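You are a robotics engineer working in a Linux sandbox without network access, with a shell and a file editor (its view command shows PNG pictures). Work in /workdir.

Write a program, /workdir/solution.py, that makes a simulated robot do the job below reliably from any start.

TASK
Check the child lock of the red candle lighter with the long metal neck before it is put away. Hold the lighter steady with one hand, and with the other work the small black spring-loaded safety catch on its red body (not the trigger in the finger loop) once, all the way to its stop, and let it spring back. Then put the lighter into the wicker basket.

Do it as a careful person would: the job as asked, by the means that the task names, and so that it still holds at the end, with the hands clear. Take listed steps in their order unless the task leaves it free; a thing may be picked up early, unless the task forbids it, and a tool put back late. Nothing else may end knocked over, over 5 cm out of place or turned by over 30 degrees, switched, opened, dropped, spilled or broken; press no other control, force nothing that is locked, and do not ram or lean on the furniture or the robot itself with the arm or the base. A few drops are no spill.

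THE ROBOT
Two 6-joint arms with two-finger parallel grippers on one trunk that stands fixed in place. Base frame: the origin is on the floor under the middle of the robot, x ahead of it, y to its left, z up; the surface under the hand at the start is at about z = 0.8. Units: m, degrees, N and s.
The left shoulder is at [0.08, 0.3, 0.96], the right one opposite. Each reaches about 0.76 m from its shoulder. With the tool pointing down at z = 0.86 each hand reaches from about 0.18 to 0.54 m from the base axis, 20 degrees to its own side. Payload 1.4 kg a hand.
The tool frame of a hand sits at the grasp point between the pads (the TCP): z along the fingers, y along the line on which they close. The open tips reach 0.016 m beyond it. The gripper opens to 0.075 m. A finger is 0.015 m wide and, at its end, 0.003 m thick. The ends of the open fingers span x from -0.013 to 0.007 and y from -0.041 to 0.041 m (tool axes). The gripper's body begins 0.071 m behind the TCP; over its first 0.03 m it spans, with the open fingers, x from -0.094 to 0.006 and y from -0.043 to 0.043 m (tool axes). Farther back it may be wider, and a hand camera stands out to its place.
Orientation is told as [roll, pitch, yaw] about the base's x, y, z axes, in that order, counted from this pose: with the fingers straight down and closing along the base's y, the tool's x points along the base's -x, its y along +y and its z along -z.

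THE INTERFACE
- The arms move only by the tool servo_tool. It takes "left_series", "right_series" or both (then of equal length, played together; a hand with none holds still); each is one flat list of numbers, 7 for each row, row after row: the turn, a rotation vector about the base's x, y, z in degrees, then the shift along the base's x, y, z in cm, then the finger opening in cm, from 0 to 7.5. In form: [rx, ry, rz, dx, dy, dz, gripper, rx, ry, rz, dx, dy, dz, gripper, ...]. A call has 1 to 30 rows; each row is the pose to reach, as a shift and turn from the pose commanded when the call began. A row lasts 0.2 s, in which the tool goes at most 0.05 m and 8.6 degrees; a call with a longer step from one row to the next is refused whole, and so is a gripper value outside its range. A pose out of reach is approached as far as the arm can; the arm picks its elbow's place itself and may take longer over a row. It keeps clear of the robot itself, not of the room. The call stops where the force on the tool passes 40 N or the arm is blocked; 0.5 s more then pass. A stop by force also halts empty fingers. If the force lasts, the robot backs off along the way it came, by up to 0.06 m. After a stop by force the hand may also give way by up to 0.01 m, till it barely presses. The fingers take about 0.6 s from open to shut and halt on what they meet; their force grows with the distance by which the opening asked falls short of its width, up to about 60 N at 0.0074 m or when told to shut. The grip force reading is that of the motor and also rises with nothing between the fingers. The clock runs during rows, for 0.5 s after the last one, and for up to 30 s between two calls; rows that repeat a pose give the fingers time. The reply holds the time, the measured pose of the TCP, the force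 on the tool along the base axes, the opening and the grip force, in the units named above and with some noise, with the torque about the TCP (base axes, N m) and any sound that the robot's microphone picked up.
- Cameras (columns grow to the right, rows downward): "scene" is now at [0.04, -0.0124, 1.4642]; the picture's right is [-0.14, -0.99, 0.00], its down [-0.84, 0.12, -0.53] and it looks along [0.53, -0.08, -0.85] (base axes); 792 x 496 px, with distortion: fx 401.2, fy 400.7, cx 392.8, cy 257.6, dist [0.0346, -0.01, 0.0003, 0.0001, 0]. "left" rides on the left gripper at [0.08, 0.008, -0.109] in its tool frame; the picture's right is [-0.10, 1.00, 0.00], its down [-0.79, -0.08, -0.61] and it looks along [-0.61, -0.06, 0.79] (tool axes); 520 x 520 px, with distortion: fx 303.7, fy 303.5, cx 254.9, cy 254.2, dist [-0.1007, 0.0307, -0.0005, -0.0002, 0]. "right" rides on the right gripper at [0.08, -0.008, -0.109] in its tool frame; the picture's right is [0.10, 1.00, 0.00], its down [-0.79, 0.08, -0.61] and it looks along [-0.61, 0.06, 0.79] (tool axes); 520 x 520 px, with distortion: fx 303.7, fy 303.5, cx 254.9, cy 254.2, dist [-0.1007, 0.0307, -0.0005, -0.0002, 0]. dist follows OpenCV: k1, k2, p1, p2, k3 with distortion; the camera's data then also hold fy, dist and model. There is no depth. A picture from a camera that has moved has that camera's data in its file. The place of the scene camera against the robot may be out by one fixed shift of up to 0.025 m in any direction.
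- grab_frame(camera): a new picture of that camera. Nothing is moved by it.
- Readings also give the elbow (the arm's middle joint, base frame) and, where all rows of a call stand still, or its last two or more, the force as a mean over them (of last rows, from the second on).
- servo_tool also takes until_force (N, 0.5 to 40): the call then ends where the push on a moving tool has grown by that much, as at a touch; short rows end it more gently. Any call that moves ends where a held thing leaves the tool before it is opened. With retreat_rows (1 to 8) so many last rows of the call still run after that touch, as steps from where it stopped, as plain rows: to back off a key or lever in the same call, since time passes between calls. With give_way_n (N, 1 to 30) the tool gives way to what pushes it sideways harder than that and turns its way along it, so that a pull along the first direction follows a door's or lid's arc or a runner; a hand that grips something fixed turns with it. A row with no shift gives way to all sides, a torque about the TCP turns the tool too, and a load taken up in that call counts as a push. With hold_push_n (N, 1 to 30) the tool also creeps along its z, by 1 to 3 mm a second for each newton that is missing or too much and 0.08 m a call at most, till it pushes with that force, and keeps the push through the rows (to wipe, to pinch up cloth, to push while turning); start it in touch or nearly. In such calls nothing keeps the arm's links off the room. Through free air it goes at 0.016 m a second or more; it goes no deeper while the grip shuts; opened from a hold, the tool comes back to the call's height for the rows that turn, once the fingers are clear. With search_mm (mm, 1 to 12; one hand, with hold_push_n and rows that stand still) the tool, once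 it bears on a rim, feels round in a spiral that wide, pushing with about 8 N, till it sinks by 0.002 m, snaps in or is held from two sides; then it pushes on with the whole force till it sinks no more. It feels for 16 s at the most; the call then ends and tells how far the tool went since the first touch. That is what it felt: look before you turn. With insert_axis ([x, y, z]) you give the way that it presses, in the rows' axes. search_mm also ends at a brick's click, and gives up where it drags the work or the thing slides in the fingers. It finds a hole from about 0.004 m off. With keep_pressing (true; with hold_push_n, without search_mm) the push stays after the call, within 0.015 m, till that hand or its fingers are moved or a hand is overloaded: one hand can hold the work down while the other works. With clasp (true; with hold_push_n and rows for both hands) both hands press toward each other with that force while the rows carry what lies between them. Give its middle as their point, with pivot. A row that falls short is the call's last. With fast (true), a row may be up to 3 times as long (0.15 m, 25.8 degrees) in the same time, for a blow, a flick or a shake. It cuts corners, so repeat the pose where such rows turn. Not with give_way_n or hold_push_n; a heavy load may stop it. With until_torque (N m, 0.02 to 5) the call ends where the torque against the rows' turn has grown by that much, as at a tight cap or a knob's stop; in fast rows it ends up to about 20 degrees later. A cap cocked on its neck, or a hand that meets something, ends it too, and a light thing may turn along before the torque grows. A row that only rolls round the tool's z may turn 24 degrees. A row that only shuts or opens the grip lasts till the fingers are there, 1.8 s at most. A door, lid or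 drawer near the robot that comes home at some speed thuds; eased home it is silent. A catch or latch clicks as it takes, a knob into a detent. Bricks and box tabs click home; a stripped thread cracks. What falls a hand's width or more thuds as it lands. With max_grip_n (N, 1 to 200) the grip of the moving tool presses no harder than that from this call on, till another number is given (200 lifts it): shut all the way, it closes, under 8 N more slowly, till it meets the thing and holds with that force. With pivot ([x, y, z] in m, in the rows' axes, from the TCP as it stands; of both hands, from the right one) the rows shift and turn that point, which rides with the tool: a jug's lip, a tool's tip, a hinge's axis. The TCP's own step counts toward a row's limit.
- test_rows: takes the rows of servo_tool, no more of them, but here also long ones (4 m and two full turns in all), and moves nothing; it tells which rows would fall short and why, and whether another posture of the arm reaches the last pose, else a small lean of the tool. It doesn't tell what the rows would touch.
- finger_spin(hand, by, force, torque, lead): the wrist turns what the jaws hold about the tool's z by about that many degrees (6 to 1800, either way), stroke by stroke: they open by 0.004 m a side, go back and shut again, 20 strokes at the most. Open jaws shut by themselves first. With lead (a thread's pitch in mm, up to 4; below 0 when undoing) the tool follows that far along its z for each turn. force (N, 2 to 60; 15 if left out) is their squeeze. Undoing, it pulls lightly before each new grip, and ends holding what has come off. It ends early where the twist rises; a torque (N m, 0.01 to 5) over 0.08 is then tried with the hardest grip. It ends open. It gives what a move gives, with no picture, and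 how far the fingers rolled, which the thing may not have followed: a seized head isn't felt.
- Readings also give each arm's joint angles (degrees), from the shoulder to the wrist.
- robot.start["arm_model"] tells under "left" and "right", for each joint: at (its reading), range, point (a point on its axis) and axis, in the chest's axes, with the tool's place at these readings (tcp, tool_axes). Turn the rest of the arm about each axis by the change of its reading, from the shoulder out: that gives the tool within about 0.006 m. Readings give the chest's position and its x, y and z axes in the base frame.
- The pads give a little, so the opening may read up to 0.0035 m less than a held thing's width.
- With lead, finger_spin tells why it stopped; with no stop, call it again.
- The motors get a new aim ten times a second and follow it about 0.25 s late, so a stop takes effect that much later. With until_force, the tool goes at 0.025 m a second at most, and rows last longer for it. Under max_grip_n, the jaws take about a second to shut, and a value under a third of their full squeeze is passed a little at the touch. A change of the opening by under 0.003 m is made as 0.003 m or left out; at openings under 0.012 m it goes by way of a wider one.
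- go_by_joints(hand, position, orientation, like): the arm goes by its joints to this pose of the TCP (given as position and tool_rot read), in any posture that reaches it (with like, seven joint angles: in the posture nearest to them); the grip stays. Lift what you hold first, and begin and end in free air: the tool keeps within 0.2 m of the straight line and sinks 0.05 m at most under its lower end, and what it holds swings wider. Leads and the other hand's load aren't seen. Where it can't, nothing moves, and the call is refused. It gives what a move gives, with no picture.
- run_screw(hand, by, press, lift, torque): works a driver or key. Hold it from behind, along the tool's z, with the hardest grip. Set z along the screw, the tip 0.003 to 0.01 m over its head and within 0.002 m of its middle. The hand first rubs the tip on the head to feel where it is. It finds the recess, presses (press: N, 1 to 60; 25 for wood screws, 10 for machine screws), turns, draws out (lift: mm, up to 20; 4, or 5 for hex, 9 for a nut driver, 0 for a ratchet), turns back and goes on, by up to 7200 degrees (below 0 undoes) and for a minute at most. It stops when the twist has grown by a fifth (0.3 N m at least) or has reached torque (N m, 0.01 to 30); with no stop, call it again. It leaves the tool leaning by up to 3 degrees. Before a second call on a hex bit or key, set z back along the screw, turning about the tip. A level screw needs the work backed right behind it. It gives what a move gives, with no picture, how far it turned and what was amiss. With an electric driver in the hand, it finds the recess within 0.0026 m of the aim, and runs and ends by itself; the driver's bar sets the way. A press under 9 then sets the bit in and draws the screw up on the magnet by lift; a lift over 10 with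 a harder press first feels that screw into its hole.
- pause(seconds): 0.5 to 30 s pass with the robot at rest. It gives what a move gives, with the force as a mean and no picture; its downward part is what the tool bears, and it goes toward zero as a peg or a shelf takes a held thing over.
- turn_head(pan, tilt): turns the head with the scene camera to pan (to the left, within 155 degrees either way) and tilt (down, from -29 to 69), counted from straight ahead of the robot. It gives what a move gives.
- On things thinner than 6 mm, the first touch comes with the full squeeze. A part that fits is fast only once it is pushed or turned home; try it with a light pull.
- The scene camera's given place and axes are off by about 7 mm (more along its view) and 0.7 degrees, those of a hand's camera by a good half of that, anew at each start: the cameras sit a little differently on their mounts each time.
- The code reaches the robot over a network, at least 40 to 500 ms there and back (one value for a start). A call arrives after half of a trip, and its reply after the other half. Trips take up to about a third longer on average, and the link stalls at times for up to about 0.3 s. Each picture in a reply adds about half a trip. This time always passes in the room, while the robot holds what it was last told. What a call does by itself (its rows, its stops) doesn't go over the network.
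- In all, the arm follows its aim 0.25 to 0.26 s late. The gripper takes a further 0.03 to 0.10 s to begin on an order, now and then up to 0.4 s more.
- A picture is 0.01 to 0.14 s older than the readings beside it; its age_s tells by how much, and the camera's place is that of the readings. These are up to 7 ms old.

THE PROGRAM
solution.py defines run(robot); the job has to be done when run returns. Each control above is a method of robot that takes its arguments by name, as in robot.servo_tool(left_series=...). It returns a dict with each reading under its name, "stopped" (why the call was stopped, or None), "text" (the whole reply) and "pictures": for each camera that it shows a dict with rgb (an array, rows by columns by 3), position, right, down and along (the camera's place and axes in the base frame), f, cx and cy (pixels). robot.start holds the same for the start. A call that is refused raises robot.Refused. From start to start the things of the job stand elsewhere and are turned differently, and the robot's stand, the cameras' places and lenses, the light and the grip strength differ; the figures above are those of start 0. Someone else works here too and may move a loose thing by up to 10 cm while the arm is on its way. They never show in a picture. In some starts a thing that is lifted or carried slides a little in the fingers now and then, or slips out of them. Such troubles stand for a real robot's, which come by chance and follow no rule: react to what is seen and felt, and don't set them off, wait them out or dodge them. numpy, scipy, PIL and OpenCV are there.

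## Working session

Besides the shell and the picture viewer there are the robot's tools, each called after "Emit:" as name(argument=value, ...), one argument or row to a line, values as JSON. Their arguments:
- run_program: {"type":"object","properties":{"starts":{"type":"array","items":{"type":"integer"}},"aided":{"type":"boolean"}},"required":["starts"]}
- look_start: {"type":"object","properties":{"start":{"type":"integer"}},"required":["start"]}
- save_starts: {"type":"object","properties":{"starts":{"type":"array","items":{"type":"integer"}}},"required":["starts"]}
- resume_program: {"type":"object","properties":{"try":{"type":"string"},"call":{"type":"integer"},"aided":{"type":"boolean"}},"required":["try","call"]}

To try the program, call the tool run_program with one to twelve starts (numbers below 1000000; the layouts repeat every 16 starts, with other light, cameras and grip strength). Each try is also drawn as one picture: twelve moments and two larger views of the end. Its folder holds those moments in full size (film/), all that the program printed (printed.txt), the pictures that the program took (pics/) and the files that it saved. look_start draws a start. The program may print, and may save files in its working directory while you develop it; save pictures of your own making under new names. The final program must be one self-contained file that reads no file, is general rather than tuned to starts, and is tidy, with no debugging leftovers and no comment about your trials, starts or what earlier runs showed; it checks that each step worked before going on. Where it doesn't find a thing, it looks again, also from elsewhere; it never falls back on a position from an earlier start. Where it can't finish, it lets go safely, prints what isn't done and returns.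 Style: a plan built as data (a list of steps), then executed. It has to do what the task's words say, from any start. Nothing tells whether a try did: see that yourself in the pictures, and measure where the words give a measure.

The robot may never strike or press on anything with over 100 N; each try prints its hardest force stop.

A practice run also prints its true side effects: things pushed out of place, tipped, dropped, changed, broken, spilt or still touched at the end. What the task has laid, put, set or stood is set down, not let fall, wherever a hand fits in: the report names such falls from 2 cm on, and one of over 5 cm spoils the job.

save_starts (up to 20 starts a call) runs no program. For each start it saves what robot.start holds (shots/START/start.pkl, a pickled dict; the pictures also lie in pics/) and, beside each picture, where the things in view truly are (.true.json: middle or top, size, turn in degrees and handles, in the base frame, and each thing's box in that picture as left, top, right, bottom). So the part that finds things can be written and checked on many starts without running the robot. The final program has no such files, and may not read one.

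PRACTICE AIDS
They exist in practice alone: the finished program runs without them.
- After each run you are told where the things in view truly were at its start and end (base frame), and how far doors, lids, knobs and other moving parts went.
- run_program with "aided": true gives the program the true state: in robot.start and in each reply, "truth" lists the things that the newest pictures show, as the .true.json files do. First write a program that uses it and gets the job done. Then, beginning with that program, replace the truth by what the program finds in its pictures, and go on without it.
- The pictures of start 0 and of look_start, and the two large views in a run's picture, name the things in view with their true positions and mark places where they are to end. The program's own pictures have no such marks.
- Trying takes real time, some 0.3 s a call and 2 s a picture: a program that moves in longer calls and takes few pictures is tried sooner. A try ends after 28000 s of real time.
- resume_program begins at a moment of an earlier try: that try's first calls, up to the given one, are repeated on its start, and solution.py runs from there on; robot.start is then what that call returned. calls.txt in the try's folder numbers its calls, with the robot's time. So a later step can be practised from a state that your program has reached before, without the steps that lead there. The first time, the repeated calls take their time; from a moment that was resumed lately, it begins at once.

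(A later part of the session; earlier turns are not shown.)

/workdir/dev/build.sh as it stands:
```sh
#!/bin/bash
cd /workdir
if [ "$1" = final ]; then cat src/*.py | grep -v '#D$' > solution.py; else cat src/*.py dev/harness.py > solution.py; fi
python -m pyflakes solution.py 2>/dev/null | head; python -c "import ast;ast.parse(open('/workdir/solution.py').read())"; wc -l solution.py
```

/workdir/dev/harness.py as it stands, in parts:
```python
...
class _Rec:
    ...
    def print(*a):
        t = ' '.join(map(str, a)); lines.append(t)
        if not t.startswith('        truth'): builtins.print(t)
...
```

Emit:
run_program(
  starts=[304,305,306,307,308,309,310,311],
)

```text
start 304: the program ran to its end; ended at 88 s after 56 calls; force stops 0; side effects: none; picture: runs/029_start304/film.png
truly, at the start (base frame, m): candle lighter middle [0.341, 0.056, 0.81], turned 101.0 degrees; lighter safety button middle [0.337, 0.006, 0.823], slid to -0.0 (shut 0.0, open 0.012); wicker basket middle [0.67, 0.03, 0.865], turned 90.0 degrees; candle snuffer middle [0.452, -0.4, 0.824], turned 0.0 degrees; sponge middle [0.62, -0.32, 0.816]; first table drawer middle [0.504, 0.417, 0.682], slid to 0.0 (shut 0.0, open 0.34); stylus middle [0.643, 0.42, 0.805], turned 8.0 degrees; drinking glass middle [0.6, -0.5, 0.855], turned 0.0 degrees; lighter trigger middle [0.36, 0.009, 0.81], slid to -0.0 (shut 0.0, open 0.008); third table drawer middle [0.504, -0.527, 0.682], slid to 0.0 (shut 0.0, open 0.34); second table drawer middle [0.504, -0.055, 0.682], slid to 0.0 (shut 0.0, open 0.34); lid middle [0.63, 0.6, 0.848], turned -80.0 degrees; clay mask jar middle [0.63, 0.6, 0.825], turned -80.0 degrees; screw-top bubble bath bottle middle [0.79, -0.27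, 0.891], turned -90.0 degrees; makeup brush middle [0.69, 0.515, 0.816], turned 4.0 degrees; lid middle [0.79, -0.27, 0.978], turned -90.0 degrees
truly, at the end (base frame, m): candle lighter middle [0.688, 0.017, 0.818], turned -83.0 degrees; lighter safety button middle [0.696, 0.067, 0.831], slid to -0.0 (shut 0.0, open 0.012); wicker basket middle [0.67, 0.03, 0.865], turned 90.0 degrees; candle snuffer middle [0.452, -0.4, 0.824], turned 0.0 degrees; sponge middle [0.62, -0.32, 0.816]; first table drawer middle [0.504, 0.417, 0.682], slid to 0.0 (shut 0.0, open 0.34); drinking glass middle [0.6, -0.5, 0.855], turned 0.0 degrees; stylus middle [0.643, 0.42, 0.805], turned 8.0 degrees; third table drawer middle [0.504, -0.527, 0.682], slid to 0.0 (shut 0.0, open 0.34); second table drawer middle [0.504, -0.055, 0.682], slid to 0.0 (shut 0.0, open 0.34); lighter trigger middle [0.674, 0.066, 0.818], slid to -0.0 (shut 0.0, open 0.008); makeup brush middle [0.69, 0.515, 0.816], turned 4.0 degrees
truly, parts that move: lighter safety button slides from 0 (shut) to 12 (open) mm: -0 at the start, -0 to 12 on the way, -0 at the end; first table drawer slides from 0 (shut) to 340 (open) mm: 0 at the start, 0 to 0 on the way, 0 at the end; lighter trigger slides from 0 (shut) to 8 (open) mm: -0 at the start, -0 to -0 on the way, -0 at the end; third table drawer slides from 0 (shut) to 340 (open) mm: 0 at the start, 0 to 0 on the way, 0 at the end; second table drawer slides from 0 (shut) to 340 (open) mm: 0 at the start, 0 to 0 on the way, 0 at the end; wall lamp switch rocker turns from -7 (shut) to 7 (open) degrees: 7 at the start, 7 to 7 on the way, 7 at the end
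Done.

start 305: the program ran to its end; ended at 181 s after 112 calls; force stops 0; side effects: none; picture: runs/029_start305/film.png
truly, at the start (base frame, m): candle lighter middle [0.382, -0.088, 0.81], turned -115.0 degrees; lighter safety button middle [0.415, -0.049, 0.823], slid to -0.0 (shut 0.0, open 0.012); wicker basket middle [0.67, -0.02, 0.865], turned 90.0 degrees; candle snuffer middle [0.452, -0.45, 0.824], turned 0.0 degrees; first table drawer middle [0.504, 0.367, 0.682], slid to 0.0 (shut 0.0, open 0.34); sponge middle [0.62, -0.37, 0.816]; stylus middle [0.643, 0.37, 0.805], turned 8.0 degrees; lighter trigger middle [0.395, -0.038, 0.81], slid to -0.0 (shut 0.0, open 0.008); second table drawer middle [0.504, -0.105, 0.682], slid to 0.0 (shut 0.0, open 0.34); drinking glass middle [0.6, -0.55, 0.855], turned 0.0 degrees; lid middle [0.63, 0.55, 0.848], turned -80.0 degrees; clay mask jar middle [0.63, 0.55, 0.825], turned -80.0 degrees; third table drawer middle [0.504, -0.577, 0.682], slid to 0.0 (shut 0.0, open 0.34); screw-top bubble bath bottle middle [0.79, -0.32, 0.891], turned -90.0 degrees; lid middle [0.79, -0.32, 0.978], turned -90.0 degrees
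truly, at the end (base frame, m): candle lighter middle [0.684, -0.026, 0.818], turned -88.0 degrees; lighter safety button middle [0.696, 0.024, 0.831], slid to -0.0 (shut 0.0, open 0.012); wicker basket middle [0.67, -0.02, 0.865], turned 90.0 degrees; candle snuffer middle [0.452, -0.45, 0.824], turned 0.0 degrees; first table drawer middle [0.504, 0.367, 0.682], slid to 0.0 (shut 0.0, open 0.34); sponge middle [0.62, -0.37, 0.816]; stylus middle [0.643, 0.37, 0.805], turned 8.0 degrees; drinking glass middle [0.6, -0.55, 0.855], turned 0.0 degrees; second table drawer middle [0.504, -0.105, 0.682], slid to 0.0 (shut 0.0, open 0.34); lid middle [0.63, 0.55, 0.848], turned -80.0 degrees; clay mask jar middle [0.63, 0.55, 0.825], turned -80.0 degrees; third table drawer middle [0.504, -0.577, 0.682], slid to 0.0 (shut 0.0, open 0.34); makeup brush middle [0.69, 0.465, 0.816], turned 4.0 degrees
truly, parts that move: lighter safety button slides from 0 (shut) to 12 (open) mm: -0 at the start, -0 to 12 on the way, -0 at the end; first table drawer slides from 0 (shut) to 340 (open) mm: 0 at the start, 0 to 0 on the way, 0 at the end; lighter trigger slides from 0 (shut) to 8 (open) mm: -0 at the start, -0 to -0 on the way, -0 at the end; second table drawer slides from 0 (shut) to 340 (open) mm: 0 at the start, 0 to 0 on the way, 0 at the end; third table drawer slides from 0 (shut) to 340 (open) mm: 0 at the start, 0 to 0 on the way, 0 at the end
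Trouble in 'set the fingers at the catch': the left arm was at the end of its reach
Done.

start 306: the program ran to its end; ended at 133 s after 74 calls; force stops 0; side effects: none; picture: runs/029_start306/film.png
truly, at the start (base frame, m): candle lighter middle [0.363, -0.017, 0.81], turned 104.0 degrees; lighter safety button middle [0.361, -0.068, 0.823], slid to -0.0 (shut 0.0, open 0.012); wicker basket middle [0.57, -0.02, 0.865], turned 90.0 degrees; sponge middle [0.52, -0.37, 0.816]; candle snuffer middle [0.352, -0.45, 0.824], turned 0.0 degrees; stylus middle [0.543, 0.37, 0.805], turned 8.0 degrees; first table drawer middle [0.404, 0.367, 0.682], slid to 0.0 (shut 0.0, open 0.34); lighter trigger middle [0.383, -0.064, 0.81], slid to -0.0 (shut 0.0, open 0.008); drinking glass middle [0.5, -0.55, 0.855], turned 0.0 degrees; second table drawer middle [0.404, -0.105, 0.682], slid to 0.0 (shut 0.0, open 0.34); lid middle [0.53, 0.55, 0.848], turned -80.0 degrees; makeup brush middle [0.59, 0.465, 0.816], turned 4.0 degrees; clay mask jar middle [0.53, 0.55, 0.825], turned -80.0 degrees; screw-top bubble bath bottle middle [0.69, -0.32, 0.891], turned -90.0 degrees; lid middle [0.69, -0.32, 0.978], turned -90.0 degrees; third table drawer middle [0.404, -0.577, 0.682], slid to 0.0 (shut 0.0, open 0.34)
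truly, at the end (base frame, m): candle lighter middle [0.615, -0.022, 0.818], turned 100.0 degrees; lighter safety button middle [0.61, -0.072, 0.831], slid to -0.0 (shut 0.0, open 0.012); wicker basket middle [0.57, -0.02, 0.865], turned 90.0 degrees; candle snuffer middle [0.352, -0.45, 0.824], turned 0.0 degrees; sponge middle [0.52, -0.37, 0.816]; stylus middle [0.543, 0.37, 0.805], turned 8.0 degrees; first table drawer middle [0.404, 0.367, 0.682], slid to 0.0 (shut 0.0, open 0.34); drinking glass middle [0.5, -0.55, 0.855], turned 0.0 degrees; lid middle [0.53, 0.55, 0.848], turned -80.0 degrees; clay mask jar middle [0.53, 0.55, 0.825], turned -80.0 degrees; makeup brush middle [0.59, 0.465, 0.816], turned 4.0 degrees; second table drawer middle [0.404, -0.105, 0.682], slid to 0.0 (shut 0.0, open 0.34); lid middle [0.69, -0.32, 0.978], turned -90.0 degrees; third table drawer middle [0.404, -0.577, 0.682], slid to 0.0 (shut 0.0, open 0.34); screw-top bubble bath bottle middle [0.69, -0.32, 0.891], turned -90.0 degrees; lighter trigger middle [0.632, -0.07, 0.818], slid to -0.0 (shut 0.0, open 0.008)
truly, parts that move: lighter safety button slides from 0 (shut) to 12 (open) mm: -0 at the start, -0 to 12 on the way, -0 at the end; first table drawer slides from 0 (shut) to 340 (open) mm: 0 at the start, 0 to 0 on the way, 0 at the end; lighter trigger slides from 0 (shut) to 8 (open) mm: -0 at the start, -0 to -0 on the way, -0 at the end; second table drawer slides from 0 (shut) to 340 (open) mm: 0 at the start, 0 to 0 on the way, 0 at the end; third table drawer slides from 0 (shut) to 340 (open) mm: 0 at the start, 0 to 0 on the way, 0 at the end; towel warmer door turns from 0 (shut) to 110 (open) degrees: 0 at the start, 0 to 0 on the way, 0 at the end
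Done.

start 307: the program ran to its end; ended at 72 s after 29 calls; force stops 0; side effects: none; picture: runs/029_start307/film.png
truly, at the start (base frame, m): candle lighter middle [0.313, -0.056, 0.81], turned 94.0 degrees; lighter safety button middle [0.303, -0.106, 0.823], slid to -0.0 (shut 0.0, open 0.012); wicker basket middle [0.57, -0.07, 0.865], turned 90.0 degrees; stylus middle [0.543, 0.32, 0.805], turned 8.0 degrees; first table drawer middle [0.404, 0.317, 0.682], slid to 0.0 (shut 0.0, open 0.34); lighter trigger middle [0.325, -0.106, 0.81], slid to -0.0 (shut 0.0, open 0.008); candle snuffer middle [0.352, -0.5, 0.824], turned 0.0 degrees; lid middle [0.53, 0.5, 0.848], turned -80.0 degrees; clay mask jar middle [0.53, 0.5, 0.825], turned -80.0 degrees; sponge middle [0.52, -0.42, 0.816]; makeup brush middle [0.59, 0.415, 0.816], turned 4.0 degrees; second table drawer middle [0.404, -0.155, 0.682], slid to 0.0 (shut 0.0, open 0.34); drinking glass middle [0.5, -0.6, 0.855], turned 0.0 degrees; screw-top bubble bath bottle middle [0.69, -0.37, 0.891], turned -90.0 degrees; third table drawer middle [0.404, -0.627, 0.682], slid to 0.0 (shut 0.0, open 0.34); candle lid middle [0.75, 0.13, 0.806], turned 0.0 degrees
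truly, at the end (base frame, m): candle lighter middle [0.313, -0.056, 0.81], turned 94.0 degrees; lighter safety button middle [0.303, -0.106, 0.823], slid to -0.0 (shut 0.0, open 0.012); wicker basket middle [0.57, -0.07, 0.865], turned 90.0 degrees; candle snuffer middle [0.352, -0.5, 0.824], turned 0.0 degrees; sponge middle [0.52, -0.42, 0.816]; stylus middle [0.543, 0.32, 0.805], turned 8.0 degrees; lighter trigger middle [0.325, -0.106, 0.81], slid to -0.0 (shut 0.0, open 0.008); first table drawer middle [0.404, 0.317, 0.682], slid to 0.0 (shut 0.0, open 0.34); lid middle [0.53, 0.5, 0.848], turned -80.0 degrees; second table drawer middle [0.404, -0.155, 0.682], slid to 0.0 (shut 0.0, open 0.34); makeup brush middle [0.59, 0.415, 0.816], turned 4.0 degrees; drinking glass middle [0.5, -0.6, 0.855], turned 0.0 degrees; lid middle [0.69, -0.37, 0.978], turned -90.0 degrees; screw-top bubble bath bottle middle [0.69, -0.37, 0.891], turned -90.0 degrees; third table drawer middle [0.404, -0.627, 0.682], slid to 0.0 (shut 0.0, open 0.34)
truly, parts that move: lighter safety button slides from 0 (shut) to 12 (open) mm: -0 at the start, -0 to -0 on the way, -0 at the end; first table drawer slides from 0 (shut) to 340 (open) mm: 0 at the start, 0 to 0 on the way, 0 at the end; lighter trigger slides from 0 (shut) to 8 (open) mm: -0 at the start, -0 to -0 on the way, -0 at the end; second table drawer slides from 0 (shut) to 340 (open) mm: 0 at the start, 0 to 0 on the way, 0 at the end; third table drawer slides from 0 (shut) to 340 (open) mm: 0 at the start, 0 to 0 on the way, 0 at the end
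Trouble in 'hold the lighter steady': the lighter isn't where it was last seen
Trouble in 'hold the lighter steady': the lighter isn't where it was last seen
Trouble in 'hold the lighter steady': the lighter isn't where it was last seen
Trouble in 'hold the lighter steady': the lighter isn't where it was last seen
Trouble in 'hold the lighter steady': the lighter isn't where it was last seen
Trouble in 'hold the lighter steady': the lighter isn't where it was last seen
Trouble in 'hold the lighter steady': the lighter isn't where it was last seen
Not done: hold the lighter steady; set the fingers at the catch; slide the catch to its stop; let the catch spring back; take both hands off; find the lighter again; pick the lighter up; carry it over the basket; set it down in the basket; see that it lies in the basket

start 308: the program ran to its end; ended at 186 s after 101 calls; force stops 0; side effects: none; picture: runs/029_start308/film.png
truly, at the start (base frame, m): candle lighter middle [0.329, -0.053, 0.81], turned -153.0 degrees; lighter safety button middle [0.379, -0.042, 0.823], slid to -0.0 (shut 0.0, open 0.012); wicker basket middle [0.594, -0.089, 0.865], turned -88.0 degrees; first table drawer middle [0.454, 0.317, 0.682], slid to 0.0 (shut 0.0, open 0.34); stylus middle [0.593, 0.32, 0.805], turned 8.0 degrees; candle snuffer middle [0.402, -0.5, 0.824], turned 0.0 degrees; lid middle [0.58, 0.5, 0.848], turned -80.0 degrees; clay mask jar middle [0.58, 0.5, 0.825], turned -80.0 degrees; second table drawer middle [0.454, -0.155, 0.682], slid to 0.0 (shut 0.0, open 0.34); lighter trigger middle [0.37, -0.021, 0.81], slid to -0.0 (shut 0.0, open 0.008); sponge middle [0.57, -0.42, 0.816]; makeup brush middle [0.64, 0.415, 0.816], turned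 4.0 degrees; drinking glass middle [0.55, -0.6, 0.855], turned 0.0 degrees; third table drawer middle [0.454, -0.627, 0.682], slid to 0.0 (shut 0.0, open 0.34); screw-top bubble bath bottle middle [0.74, -0.37, 0.891], turned -90.0 degrees; candle lid middle [0.8, 0.13, 0.806], turned 0.0 degrees
truly, at the end (base frame, m): candle lighter middle [0.585, -0.088, 0.818], turned -89.0 degrees; lighter safety button middle [0.598, -0.039, 0.831], slid to -0.0 (shut 0.0, open 0.012); wicker basket middle [0.594, -0.089, 0.865], turned -88.0 degrees; candle snuffer middle [0.402, -0.5, 0.824], turned 0.0 degrees; first table drawer middle [0.454, 0.317, 0.682], slid to 0.0 (shut 0.0, open 0.34); sponge middle [0.57, -0.42, 0.816]; stylus middle [0.593, 0.32, 0.805], turned 8.0 degrees; lid middle [0.58, 0.5, 0.848], turned -80.0 degrees; second table drawer middle [0.454, -0.155, 0.682], slid to 0.0 (shut 0.0, open 0.34); drinking glass middle [0.55, -0.6, 0.855], turned 0.0 degrees; makeup brush middle [0.64, 0.415, 0.816], turned 4.0 degrees; lighter trigger middle [0.576, -0.038, 0.818], slid to -0.0 (shut 0.0, open 0.008); third table drawer middle [0.454, -0.627, 0.682], slid to 0.0 (shut 0.0, open 0.34); lid middle [0.74, -0.37, 0.978], turned -90.0 degrees; screw-top bubble bath bottle middle [0.74, -0.37, 0.891], turned -90.0 degrees
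truly, parts that move: lighter safety button slides from 0 (shut) to 12 (open) mm: -0 at the start, -0 to 12 on the way, -0 at the end; first table drawer slides from 0 (shut) to 340 (open) mm: 0 at the start, 0 to 0 on the way, 0 at the end; second table drawer slides from 0 (shut) to 340 (open) mm: 0 at the start, 0 to 0 on the way, 0 at the end; lighter trigger slides from 0 (shut) to 8 (open) mm: -0 at the start, -0 to -0 on the way, -0 at the end; third table drawer slides from 0 (shut) to 340 (open) mm: 0 at the start, 0 to 0 on the way, 0 at the end
Trouble in 'carry it over the basket': the lighter has slipped out of the fingers
Trouble in 'pick the lighter up': the lighter has slipped out of the fingers
Done.

start 309: the program ran to its end; ended at 127 s after 84 calls; force stops 0; side effects: none; picture: runs/029_start309/film.png
truly, at the start (base frame, m): candle lighter middle [0.409, -0.017, 0.81], turned 91.0 degrees; lighter safety button middle [0.397, -0.066, 0.823], slid to -0.0 (shut 0.0, open 0.012); wicker basket middle [0.59, -0.006, 0.865], turned 92.0 degrees; candle snuffer middle [0.402, -0.45, 0.824], turned 0.0 degrees; sponge middle [0.57, -0.37, 0.816]; first table drawer middle [0.454, 0.367, 0.682], slid to 0.0 (shut 0.0, open 0.34); stylus middle [0.593, 0.37, 0.805], turned 8.0 degrees; lighter trigger middle [0.419, -0.067, 0.81], slid to -0.0 (shut 0.0, open 0.008); second table drawer middle [0.454, -0.105, 0.682], slid to 0.0 (shut 0.0, open 0.34); drinking glass middle [0.55, -0.55, 0.855], turned 0.0 degrees; lid middle [0.58, 0.55, 0.848], turned -80.0 degrees; clay mask jar middle [0.58, 0.55, 0.825], turned -80.0 degrees; makeup brush middle [0.64, 0.465, 0.816], turned 4.0 degrees; screw-top bubble bath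 bottle middle [0.74, -0.32, 0.891], turned -90.0 degrees; third table drawer middle [0.454, -0.577, 0.682], slid to 0.0 (shut 0.0, open 0.34); lid middle [0.74, -0.32, 0.978], turned -90.0 degrees
truly, at the end (base frame, m): candle lighter middle [0.629, -0.007, 0.818], turned 95.0 degrees; lighter safety button middle [0.62, -0.057, 0.831], slid to -0.0 (shut 0.0, open 0.012); wicker basket middle [0.59, -0.006, 0.865], turned 92.0 degrees; candle snuffer middle [0.402, -0.45, 0.824], turned 0.0 degrees; sponge middle [0.57, -0.37, 0.816]; first table drawer middle [0.454, 0.367, 0.682], slid to 0.0 (shut 0.0, open 0.34); stylus middle [0.593, 0.37, 0.805], turned 8.0 degrees; drinking glass middle [0.55, -0.55, 0.855], turned 0.0 degrees; second table drawer middle [0.454, -0.105, 0.682], slid to 0.0 (shut 0.0, open 0.34); third table drawer middle [0.454, -0.577, 0.682], slid to 0.0 (shut 0.0, open 0.34); makeup brush middle [0.64, 0.465, 0.816], turned 4.0 degrees; lid middle [0.74, -0.32, 0.978], turned -90.0 degrees; screw-top bubble bath bottle middle [0.74, -0.32, 0.891], turned -90.0 degrees; lighter trigger middle [0.642, -0.057, 0.818], slid to -0.0 (shut 0.0, open 0.008)
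truly, parts that move: lighter safety button slides from 0 (shut) to 12 (open) mm: -0 at the start, -0 to 12 on the way, -0 at the end; first table drawer slides from 0 (shut) to 340 (open) mm: 0 at the start, 0 to 0 on the way, 0 at the end; lighter trigger slides from 0 (shut) to 8 (open) mm: -0 at the start, -0 to -0 on the way, -0 at the end; second table drawer slides from 0 (shut) to 340 (open) mm: 0 at the start, 0 to 0 on the way, 0 at the end; third table drawer slides from 0 (shut) to 340 (open) mm: 0 at the start, 0 to 0 on the way, 0 at the end
Trouble in 'pick the lighter up': the lighter has slipped out of the fingers
Done.

start 310: the program ran to its end; ended at 81 s after 54 calls; force stops 0; side effects: none; picture: runs/029_start310/film.png
truly, at the start (base frame, m): candle lighter middle [0.358, -0.074, 0.81], turned 76.0 degrees; lighter safety button middle [0.334, -0.119, 0.823], slid to -0.0 (shut 0.0, open 0.012); wicker basket middle [0.617, -0.044, 0.865], turned 93.0 degrees; candle snuffer middle [0.452, -0.45, 0.824], turned 0.0 degrees; lighter trigger middle [0.355, -0.125, 0.81], slid to -0.0 (shut 0.0, open 0.008); sponge middle [0.62, -0.37, 0.816]; first table drawer middle [0.504, 0.367, 0.682], slid to 0.0 (shut 0.0, open 0.34); stylus middle [0.643, 0.37, 0.805], turned 8.0 degrees; second table drawer middle [0.504, -0.105, 0.682], slid to 0.0 (shut 0.0, open 0.34); drinking glass middle [0.6, -0.55, 0.855], turned 0.0 degrees; lid middle [0.63, 0.55, 0.848], turned -80.0 degrees; clay mask jar middle [0.63, 0.55, 0.825], turned -80.0 degrees; third table drawer middle [0.504, -0.577, 0.682], slid to 0.0 (shut 0.0, open 0.34); makeup brush middle [0.69, 0.465, 0.816], turned 4.0 degrees; screw-top bubble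 bath bottle middle [0.79, -0.32, 0.891], turned -90.0 degrees; lid middle [0.79, -0.32, 0.978], turned -90.0 degrees
truly, at the end (base frame, m): candle lighter middle [0.669, -0.051, 0.818], turned 100.0 degrees; lighter safety button middle [0.665, -0.102, 0.831], slid to -0.0 (shut 0.0, open 0.012); wicker basket middle [0.617, -0.044, 0.865], turned 93.0 degrees; candle snuffer middle [0.452, -0.45, 0.824], turned 0.0 degrees; first table drawer middle [0.504, 0.367, 0.682], slid to 0.0 (shut 0.0, open 0.34); sponge middle [0.62, -0.37, 0.816]; stylus middle [0.643, 0.37, 0.805], turned 8.0 degrees; drinking glass middle [0.6, -0.55, 0.855], turned 0.0 degrees; second table drawer middle [0.504, -0.105, 0.682], slid to 0.0 (shut 0.0, open 0.34); clay mask jar middle [0.63, 0.55, 0.825], turned -80.0 degrees; third table drawer middle [0.504, -0.577, 0.682], slid to 0.0 (shut 0.0, open 0.34); makeup brush middle [0.69, 0.465, 0.816], turned 4.0 degrees; lighter trigger middle [0.687, -0.099, 0.818], slid to -0.0 (shut 0.0, open 0.008)
truly, parts that move: lighter safety button slides from 0 (shut) to 12 (open) mm: -0 at the start, -0 to 12 on the way, -0 at the end; lighter trigger slides from 0 (shut) to 8 (open) mm: -0 at the start, -0 to -0 on the way, -0 at the end; first table drawer slides from 0 (shut) to 340 (open) mm: 0 at the start, 0 to 0 on the way, 0 at the end; second table drawer slides from 0 (shut) to 340 (open) mm: 0 at the start, 0 to 0 on the way, 0 at the end; third table drawer slides from 0 (shut) to 340 (open) mm: 0 at the start, 0 to 0 on the way, 0 at the end
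Done.

start 311: the program ran to its end; ended at 83 s after 51 calls; force stops 0; side effects: none; picture: runs/029_start311/film.png
truly, at the start (base frame, m): candle lighter middle [0.311, 0.109, 0.81], turned -68.0 degrees; lighter safety button middle [0.305, 0.16, 0.823], slid to -0.0 (shut 0.0, open 0.012); wicker basket middle [0.62, -0.02, 0.865], turned 90.0 degrees; candle snuffer middle [0.402, -0.45, 0.824], turned 0.0 degrees; sponge middle [0.57, -0.37, 0.816]; lighter trigger middle [0.283, 0.153, 0.81], slid to -0.0 (shut 0.0, open 0.008); first table drawer middle [0.454, 0.367, 0.682], slid to 0.0 (shut 0.0, open 0.34); stylus middle [0.593, 0.37, 0.805], turned 8.0 degrees; second table drawer middle [0.454, -0.105, 0.682], slid to 0.0 (shut 0.0, open 0.34); drinking glass middle [0.55, -0.55, 0.855], turned 0.0 degrees; lid middle [0.58, 0.55, 0.848], turned -80.0 degrees; clay mask jar middle [0.58, 0.55, 0.825], turned -80.0 degrees; makeup brush middle [0.64, 0.465, 0.816], turned 4.0 degrees; screw-top bubble bath bottle middle [0.74, -0.32, 0.891], turned -90.0 degrees; third table drawer middle [0.454, -0.577, 0.682], slid to 0.0 (shut 0.0, open 0.34); lid middle [0.74, -0.32, 0.978], turned -90.0 degrees
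truly, at the end (base frame, m): candle lighter middle [0.664, -0.028, 0.818], turned -77.0 degrees; lighter safety button middle [0.666, 0.023, 0.831], slid to -0.0 (shut 0.0, open 0.012); wicker basket middle [0.62, -0.02, 0.865], turned 90.0 degrees; candle snuffer middle [0.402, -0.45, 0.824], turned 0.0 degrees; sponge middle [0.57, -0.37, 0.816]; first table drawer middle [0.454, 0.367, 0.682], slid to 0.0 (shut 0.0, open 0.34); stylus middle [0.593, 0.37, 0.805], turned 8.0 degrees; drinking glass middle [0.55, -0.55, 0.855], turned 0.0 degrees; lid middle [0.58, 0.55, 0.848], turned -80.0 degrees; clay mask jar middle [0.58, 0.55, 0.825], turned -80.0 degrees; second table drawer middle [0.454, -0.105, 0.682], slid to 0.0 (shut 0.0, open 0.34); third table drawer middle [0.454, -0.577, 0.682], slid to 0.0 (shut 0.0, open 0.34); makeup brush middle [0.64, 0.465, 0.816], turned 4.0 degrees; lid middle [0.74, -0.32, 0.978], turned -90.0 degrees; screw-top bubble bath bottle middle [0.74, -0.32, 0.891], turned -90.0 degrees
truly, parts that move: lighter safety button slides from 0 (shut) to 12 (open) mm: -0 at the start, -0 to 12 on the way, -0 at the end; lighter trigger slides from 0 (shut) to 8 (open) mm: -0 at the start, -0 to -0 on the way, -0 at the end; first table drawer slides from 0 (shut) to 340 (open) mm: 0 at the start, 0 to 0 on the way, 0 at the end; second table drawer slides from 0 (shut) to 340 (open) mm: 0 at the start, 0 to 0 on the way, 0 at the end; third table drawer slides from 0 (shut) to 340 (open) mm: 0 at the start, 0 to 0 on the way, 0 at the end
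Done.
```

```bash
cd /workdir && ls runs/029_start307 runs/029_start307/pics | head -50; head -12 runs/029_start307/calls.txt | cut -c1-200; python - <<'E'
import cv2,glob,numpy as np
fs=sorted(glob.glob('/workdir/runs/029_start307/pics/*.png'))
print([f.split('/')[-1] for f in fs])
h=[f for f in fs if 'scene' not in f]
ims=[cv2.imread(f) for f in (h[2],h[3])]; s=cv2.imread([f for f in fs if 'scene' in f][1]); s=cv2.copyMakeBorder(s,0,24,0,0,0)
cv2.imwrite('/workdir/dev/a.png',np.hstack(ims+[s[:,150:650]]))
E
```

```text
runs/029_start307:
calls.txt
film
film.png
pics
printed.txt
solution.py

runs/029_start307/pics:
000_left.json
000_left.png
000_right.json
000_right.png
000_scene.json
000_scene.png
001_scene.json
001_scene.png
005_left.json
005_left.png
008_scene.json
008_scene.png
010_left.json
010_left.png
013_scene.json
013_scene.png
016_left.json
016_left.png
018_scene.json
018_scene.png
021_left.json
021_left.png
023_scene.json
023_scene.png
026_left.json
026_left.png
028_scene.json
028_scene.png
030_left.json
030_left.png
033_scene.json
033_scene.png
036_left.json
036_left.png
1 0.1 s grab_frame
2 2.8 s servo_tool
3 7.7 s servo_tool
4 7.7 s grab_frame
5 12.8 s servo_tool
6 12.9 s grab_frame
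7 17.5 s servo_tool
8 17.6 s grab_frame
9 22.4 s servo_tool
10 22.5 s grab_frame
11 27.7 s servo_tool
12 27.8 s grab_frame
['000_left.png', '000_right.png', '000_scene.png', '001_scene.png', '005_left.png', '008_scene.png', '010_left.png', '013_scene.png', '016_left.png', '018_scene.png', '021_left.png', '023_scene.png', '026_left.png', '028_scene.png', '030_left.png', '033_scene.png', '036_left.png']
```

View /workdir/dev/a.png

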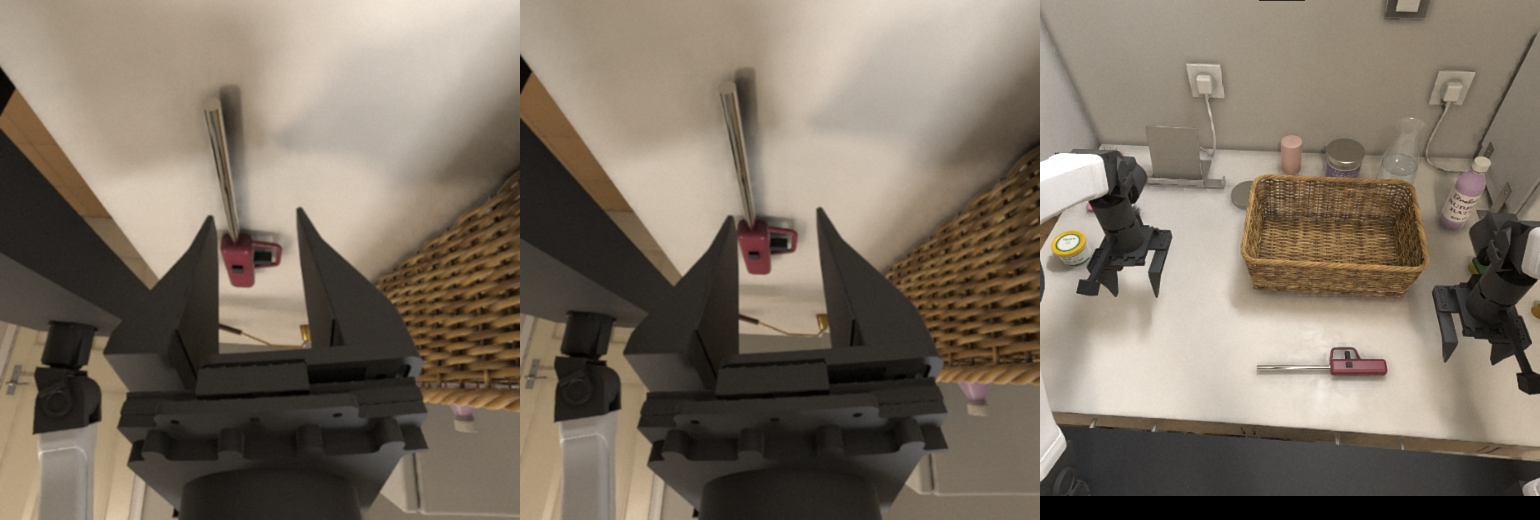

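```bash
cd /workdir && dev/build.sh; cat runs/029_start307/pics/005_left.json | head -c 900; echo; cat runs/029_start305/calls.txt | sed -n 30,50p | tr '\n' ';'
```

```text
1571 solution.py
{"position": [0.3065, 0.1378, 0.9167], "right": [0.9985, 0.0147, 0.0517], "down": [-0.0446, -0.3108, 0.9494], "along": [0.0301, -0.9504, -0.3097], "f": 303.7, "cx": 254.9, "cy": 254.2, "fy": 303.5, "dist": [-0.1007, 0.0307, -0.0005, -0.0002, 0], "model": "radial", "age_s": 0.036}
30 43.3 s grab_frame;31 44.4 s servo_tool;32 44.5 s grab_frame;33 45.8 s servo_tool;34 46.0 s grab_frame;35 48.0 s servo_tool;36 48.2 s grab_frame;37 49.3 s servo_tool;38 50.6 s servo_tool;39 54.4 s servo_tool;40 55.9 s servo_tool;41 57.4 s servo_tool;42 59.3 s servo_tool;43 60.6 s servo_tool;44 63.9 s servo_tool;45 64.1 s grab_frame;46 68.7 s servo_tool;47 68.8 s grab_frame;48 71.0 s servo_tool;49 71.1 s grab_frame;50 73.4 s servo_tool;
```

Emit:
run_program(
  starts=[307,305],
  aided=true,
)

```text
start 307: the program ran to its end; ended at 94 s after 61 calls; force stops 0; side effects: none; picture: runs/030_start307/film.png
truly, at the start (base frame, m): candle lighter middle [0.313, -0.056, 0.81], turned 94.0 degrees; lighter safety button middle [0.303, -0.106, 0.823], slid to -0.0 (shut 0.0, open 0.012); wicker basket middle [0.57, -0.07, 0.865], turned 90.0 degrees; stylus middle [0.543, 0.32, 0.805], turned 8.0 degrees; first table drawer middle [0.404, 0.317, 0.682], slid to 0.0 (shut 0.0, open 0.34); lighter trigger middle [0.325, -0.106, 0.81], slid to -0.0 (shut 0.0, open 0.008); candle snuffer middle [0.352, -0.5, 0.824], turned 0.0 degrees; lid middle [0.53, 0.5, 0.848], turned -80.0 degrees; clay mask jar middle [0.53, 0.5, 0.825], turned -80.0 degrees; sponge middle [0.52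, -0.42, 0.816]; makeup brush middle [0.59, 0.415, 0.816], turned 4.0 degrees; second table drawer middle [0.404, -0.155, 0.682], slid to 0.0 (shut 0.0, open 0.34); drinking glass middle [0.5, -0.6, 0.855], turned 0.0 degrees; screw-top bubble bath bottle middle [0.69, -0.37, 0.891], turned -90.0 degrees; third table drawer middle [0.404, -0.627, 0.682], slid to 0.0 (shut 0.0, open 0.34); candle lid middle [0.75, 0.13, 0.806], turned 0.0 degrees
truly, at the end (base frame, m): candle lighter middle [0.586, -0.068, 0.818], turned 92.0 degrees; lighter safety button middle [0.575, -0.118, 0.831], slid to -0.0 (shut 0.0, open 0.012); wicker basket middle [0.57, -0.07, 0.865], turned 90.0 degrees; candle snuffer middle [0.352, -0.5, 0.824], turned 0.0 degrees; sponge middle [0.52, -0.42, 0.816]; stylus middle [0.543, 0.32, 0.805], turned 8.0 degrees; first table drawer middle [0.404, 0.317, 0.682], slid to 0.0 (shut 0.0, open 0.34); second table drawer middle [0.404, -0.155, 0.682], slid to 0.0 (shut 0.0, open 0.34); makeup brush middle [0.59, 0.415, 0.816], turned 4.0 degrees; drinking glass middle [0.5, -0.6, 0.855], turned 0.0 degrees; lighter trigger middle [0.597, -0.118, 0.818], slid to -0.0 (shut 0.0, open 0.008); lid middle [0.69, -0.37, 0.978], turned -90.0 degrees; screw-top bubble bath bottle middle [0.69, -0.37, 0.891], turned -90.0 degrees; third table drawer middle [0.404, -0.627, 0.682], slid to 0.0 (shut 0.0, open 0.34)
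truly, parts that move: lighter safety button slides from 0 (shut) to 12 (open) mm: -0 at the start, -0 to 12 on the way, -0 at the end; first table drawer slides from 0 (shut) to 340 (open) mm: 0 at the start, 0 to 0 on the way, 0 at the end; lighter trigger slides from 0 (shut) to 8 (open) mm: -0 at the start, -0 to -0 on the way, -0 at the end; second table drawer slides from 0 (shut) to 340 (open) mm: 0 at the start, 0 to 0 on the way, 0 at the end; third table drawer slides from 0 (shut) to 340 (open) mm: 0 at the start, 0 to 0 on the way, 0 at the end
Trouble in 'hold the lighter steady': the lighter isn't where it was last seen
Done.

start 305: the program ran to its end; ended at 111 s after 75 calls; force stops 0; side effects: none; picture: runs/030_start305/film.png
truly, at the start (base frame, m): candle lighter middle [0.382, -0.088, 0.81], turned -115.0 degrees; lighter safety button middle [0.415, -0.049, 0.823], slid to -0.0 (shut 0.0, open 0.012); wicker basket middle [0.67, -0.02, 0.865], turned 90.0 degrees; candle snuffer middle [0.452, -0.45, 0.824], turned 0.0 degrees; first table drawer middle [0.504, 0.367, 0.682], slid to 0.0 (shut 0.0, open 0.34); sponge middle [0.62, -0.37, 0.816]; stylus middle [0.643, 0.37, 0.805], turned 8.0 degrees; lighter trigger middle [0.395, -0.038, 0.81], slid to -0.0 (shut 0.0, open 0.008); second table drawer middle [0.504, -0.105, 0.682], slid to 0.0 (shut 0.0, open 0.34); drinking glass middle [0.6, -0.55, 0.855], turned 0.0 degrees; lid middle [0.63, 0.55, 0.848], turned -80.0 degrees; clay mask jar middle [0.63, 0.55, 0.825], turned -80.0 degrees; third table drawer middle [0.504, -0.577, 0.682], slid to 0.0 (shut 0.0, open 0.34); screw-top bubble bath bottle middle [0.79, -0.32, 0.891], turned -90.0 degrees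; lid middle [0.79, -0.32, 0.978], turned -90.0 degrees
truly, at the end (base frame, m): candle lighter middle [0.698, -0.018, 0.818], turned -97.0 degrees; lighter safety button middle [0.717, 0.029, 0.831], slid to -0.0 (shut 0.0, open 0.012); wicker basket middle [0.67, -0.02, 0.865], turned 90.0 degrees; candle snuffer middle [0.452, -0.45, 0.824], turned 0.0 degrees; first table drawer middle [0.504, 0.367, 0.682], slid to 0.0 (shut 0.0, open 0.34); sponge middle [0.62, -0.37, 0.816]; stylus middle [0.643, 0.37, 0.805], turned 8.0 degrees; drinking glass middle [0.6, -0.55, 0.855], turned 0.0 degrees; second table drawer middle [0.504, -0.105, 0.682], slid to 0.0 (shut 0.0, open 0.34); lid middle [0.63, 0.55, 0.848], turned -80.0 degrees; clay mask jar middle [0.63, 0.55, 0.825], turned -80.0 degrees; third table drawer middle [0.504, -0.577, 0.682], slid to 0.0 (shut 0.0, open 0.34); makeup brush middle [0.69, 0.465, 0.816], turned 4.0 degrees
truly, parts that move: lighter safety button slides from 0 (shut) to 12 (open) mm: -0 at the start, -0 to 12 on the way, -0 at the end; first table drawer slides from 0 (shut) to 340 (open) mm: 0 at the start, 0 to 0 on the way, 0 at the end; lighter trigger slides from 0 (shut) to 8 (open) mm: -0 at the start, -0 to -0 on the way, -0 at the end; second table drawer slides from 0 (shut) to 340 (open) mm: 0 at the start, 0 to 0 on the way, 0 at the end; third table drawer slides from 0 (shut) to 340 (open) mm: 0 at the start, 0 to 0 on the way, 0 at the end
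Done.
```

```bash
cd /workdir && ls dev src runs | head -150 && wc -l src/* && cat runs/029_start307/printed.txt
```

```text
dev:
a.png
a1.py
after.txt
b.png
b0.py
b1.py
b2.py
before.txt
build.sh
cam.py
core.py
e1.py
ed.py
g1.py
g2.py
g3.py
harness.py
k1.py
kin.py
l1.py
last.sh
lg.py
lib0.py
lib1.py
lib2.py
lint.py
m0.png
m1.png
m2.png
m3.png
mkprobe.py
mont.py
old1
old2
old3
old4
old5
old6
p1.py
p2.py
p3.py
p4.py
p5.py
p6.py
p7.py
p8.py
p9.py
pv.py
t1.py
t10.py
t11.py
t12.py
t13.py
t14.py
t2.py
t3.py
t4.py
t5.py
t6.py
t7.py
t8.py
t9.py

runs:
002_start0
003_start0
004_start0
004_start13
005_start0
006_start0
007_start0
008_start0
009_start0
010_start0
010_start3
010_start6
010_start7
011_start6
012_start6
013_start0
013_start1
013_start2
013_start4
014_start0
014_start1
014_start2
014_start4
015_start0
015_start1
015_start4
015_start5
016_start10
016_start11
016_start5
016_start7
016_start8
016_start9
017_start12
017_start13
017_start14
017_start15
017_start22
017_start9
018_start32
018_start33
018_start34
018_start35
018_start36
018_start38
018_start48
018_start49
019_start33
020_start33
021_start64
021_start65
021_start68
021_start72
021_start74
021_start77
021_start78
021_start81
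022_start113
022_start80
022_start81
022_start85
022_start96
022_start97
023_start82
023_start83
023_start85
023_start86
023_start87
023_start89
024_start208
024_start209
024_start212
024_start216
024_start218
024_start219
024_start220
024_start221
024_start222
024_start223
025_start4
026_start228
026_start230
026_start232
026_start239
026_start244
  169 src/10_head.py
    3 src/15_dbg.py
  251 src/20_vision.py
   88 src/22_basket.py
   10 src/23_table.py
  127 src/30_arm.py
  318 src/40_grasps.py
  117 src/50_motion.py
  396 src/60_job.py
   58 src/90_run.py
 1537 total
Trouble in 'hold the lighter steady': the lighter isn't where it was last seen
Trouble in 'hold the lighter steady': the lighter isn't where it was last seen
Trouble in 'hold the lighter steady': the lighter isn't where it was last seen
Trouble in 'hold the lighter steady': the lighter isn't where it was last seen
Trouble in 'hold the lighter steady': the lighter isn't where it was last seen
Trouble in 'hold the lighter steady': the lighter isn't where it was last seen
Trouble in 'hold the lighter steady': the lighter isn't where it was last seen
Not done: hold the lighter steady; set the fingers at the catch; slide the catch to its stop; let the catch spring back; take both hands off; find the lighter again; pick the lighter up; carry it over the basket; set it down in the basket; see that it lies in the basket
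```

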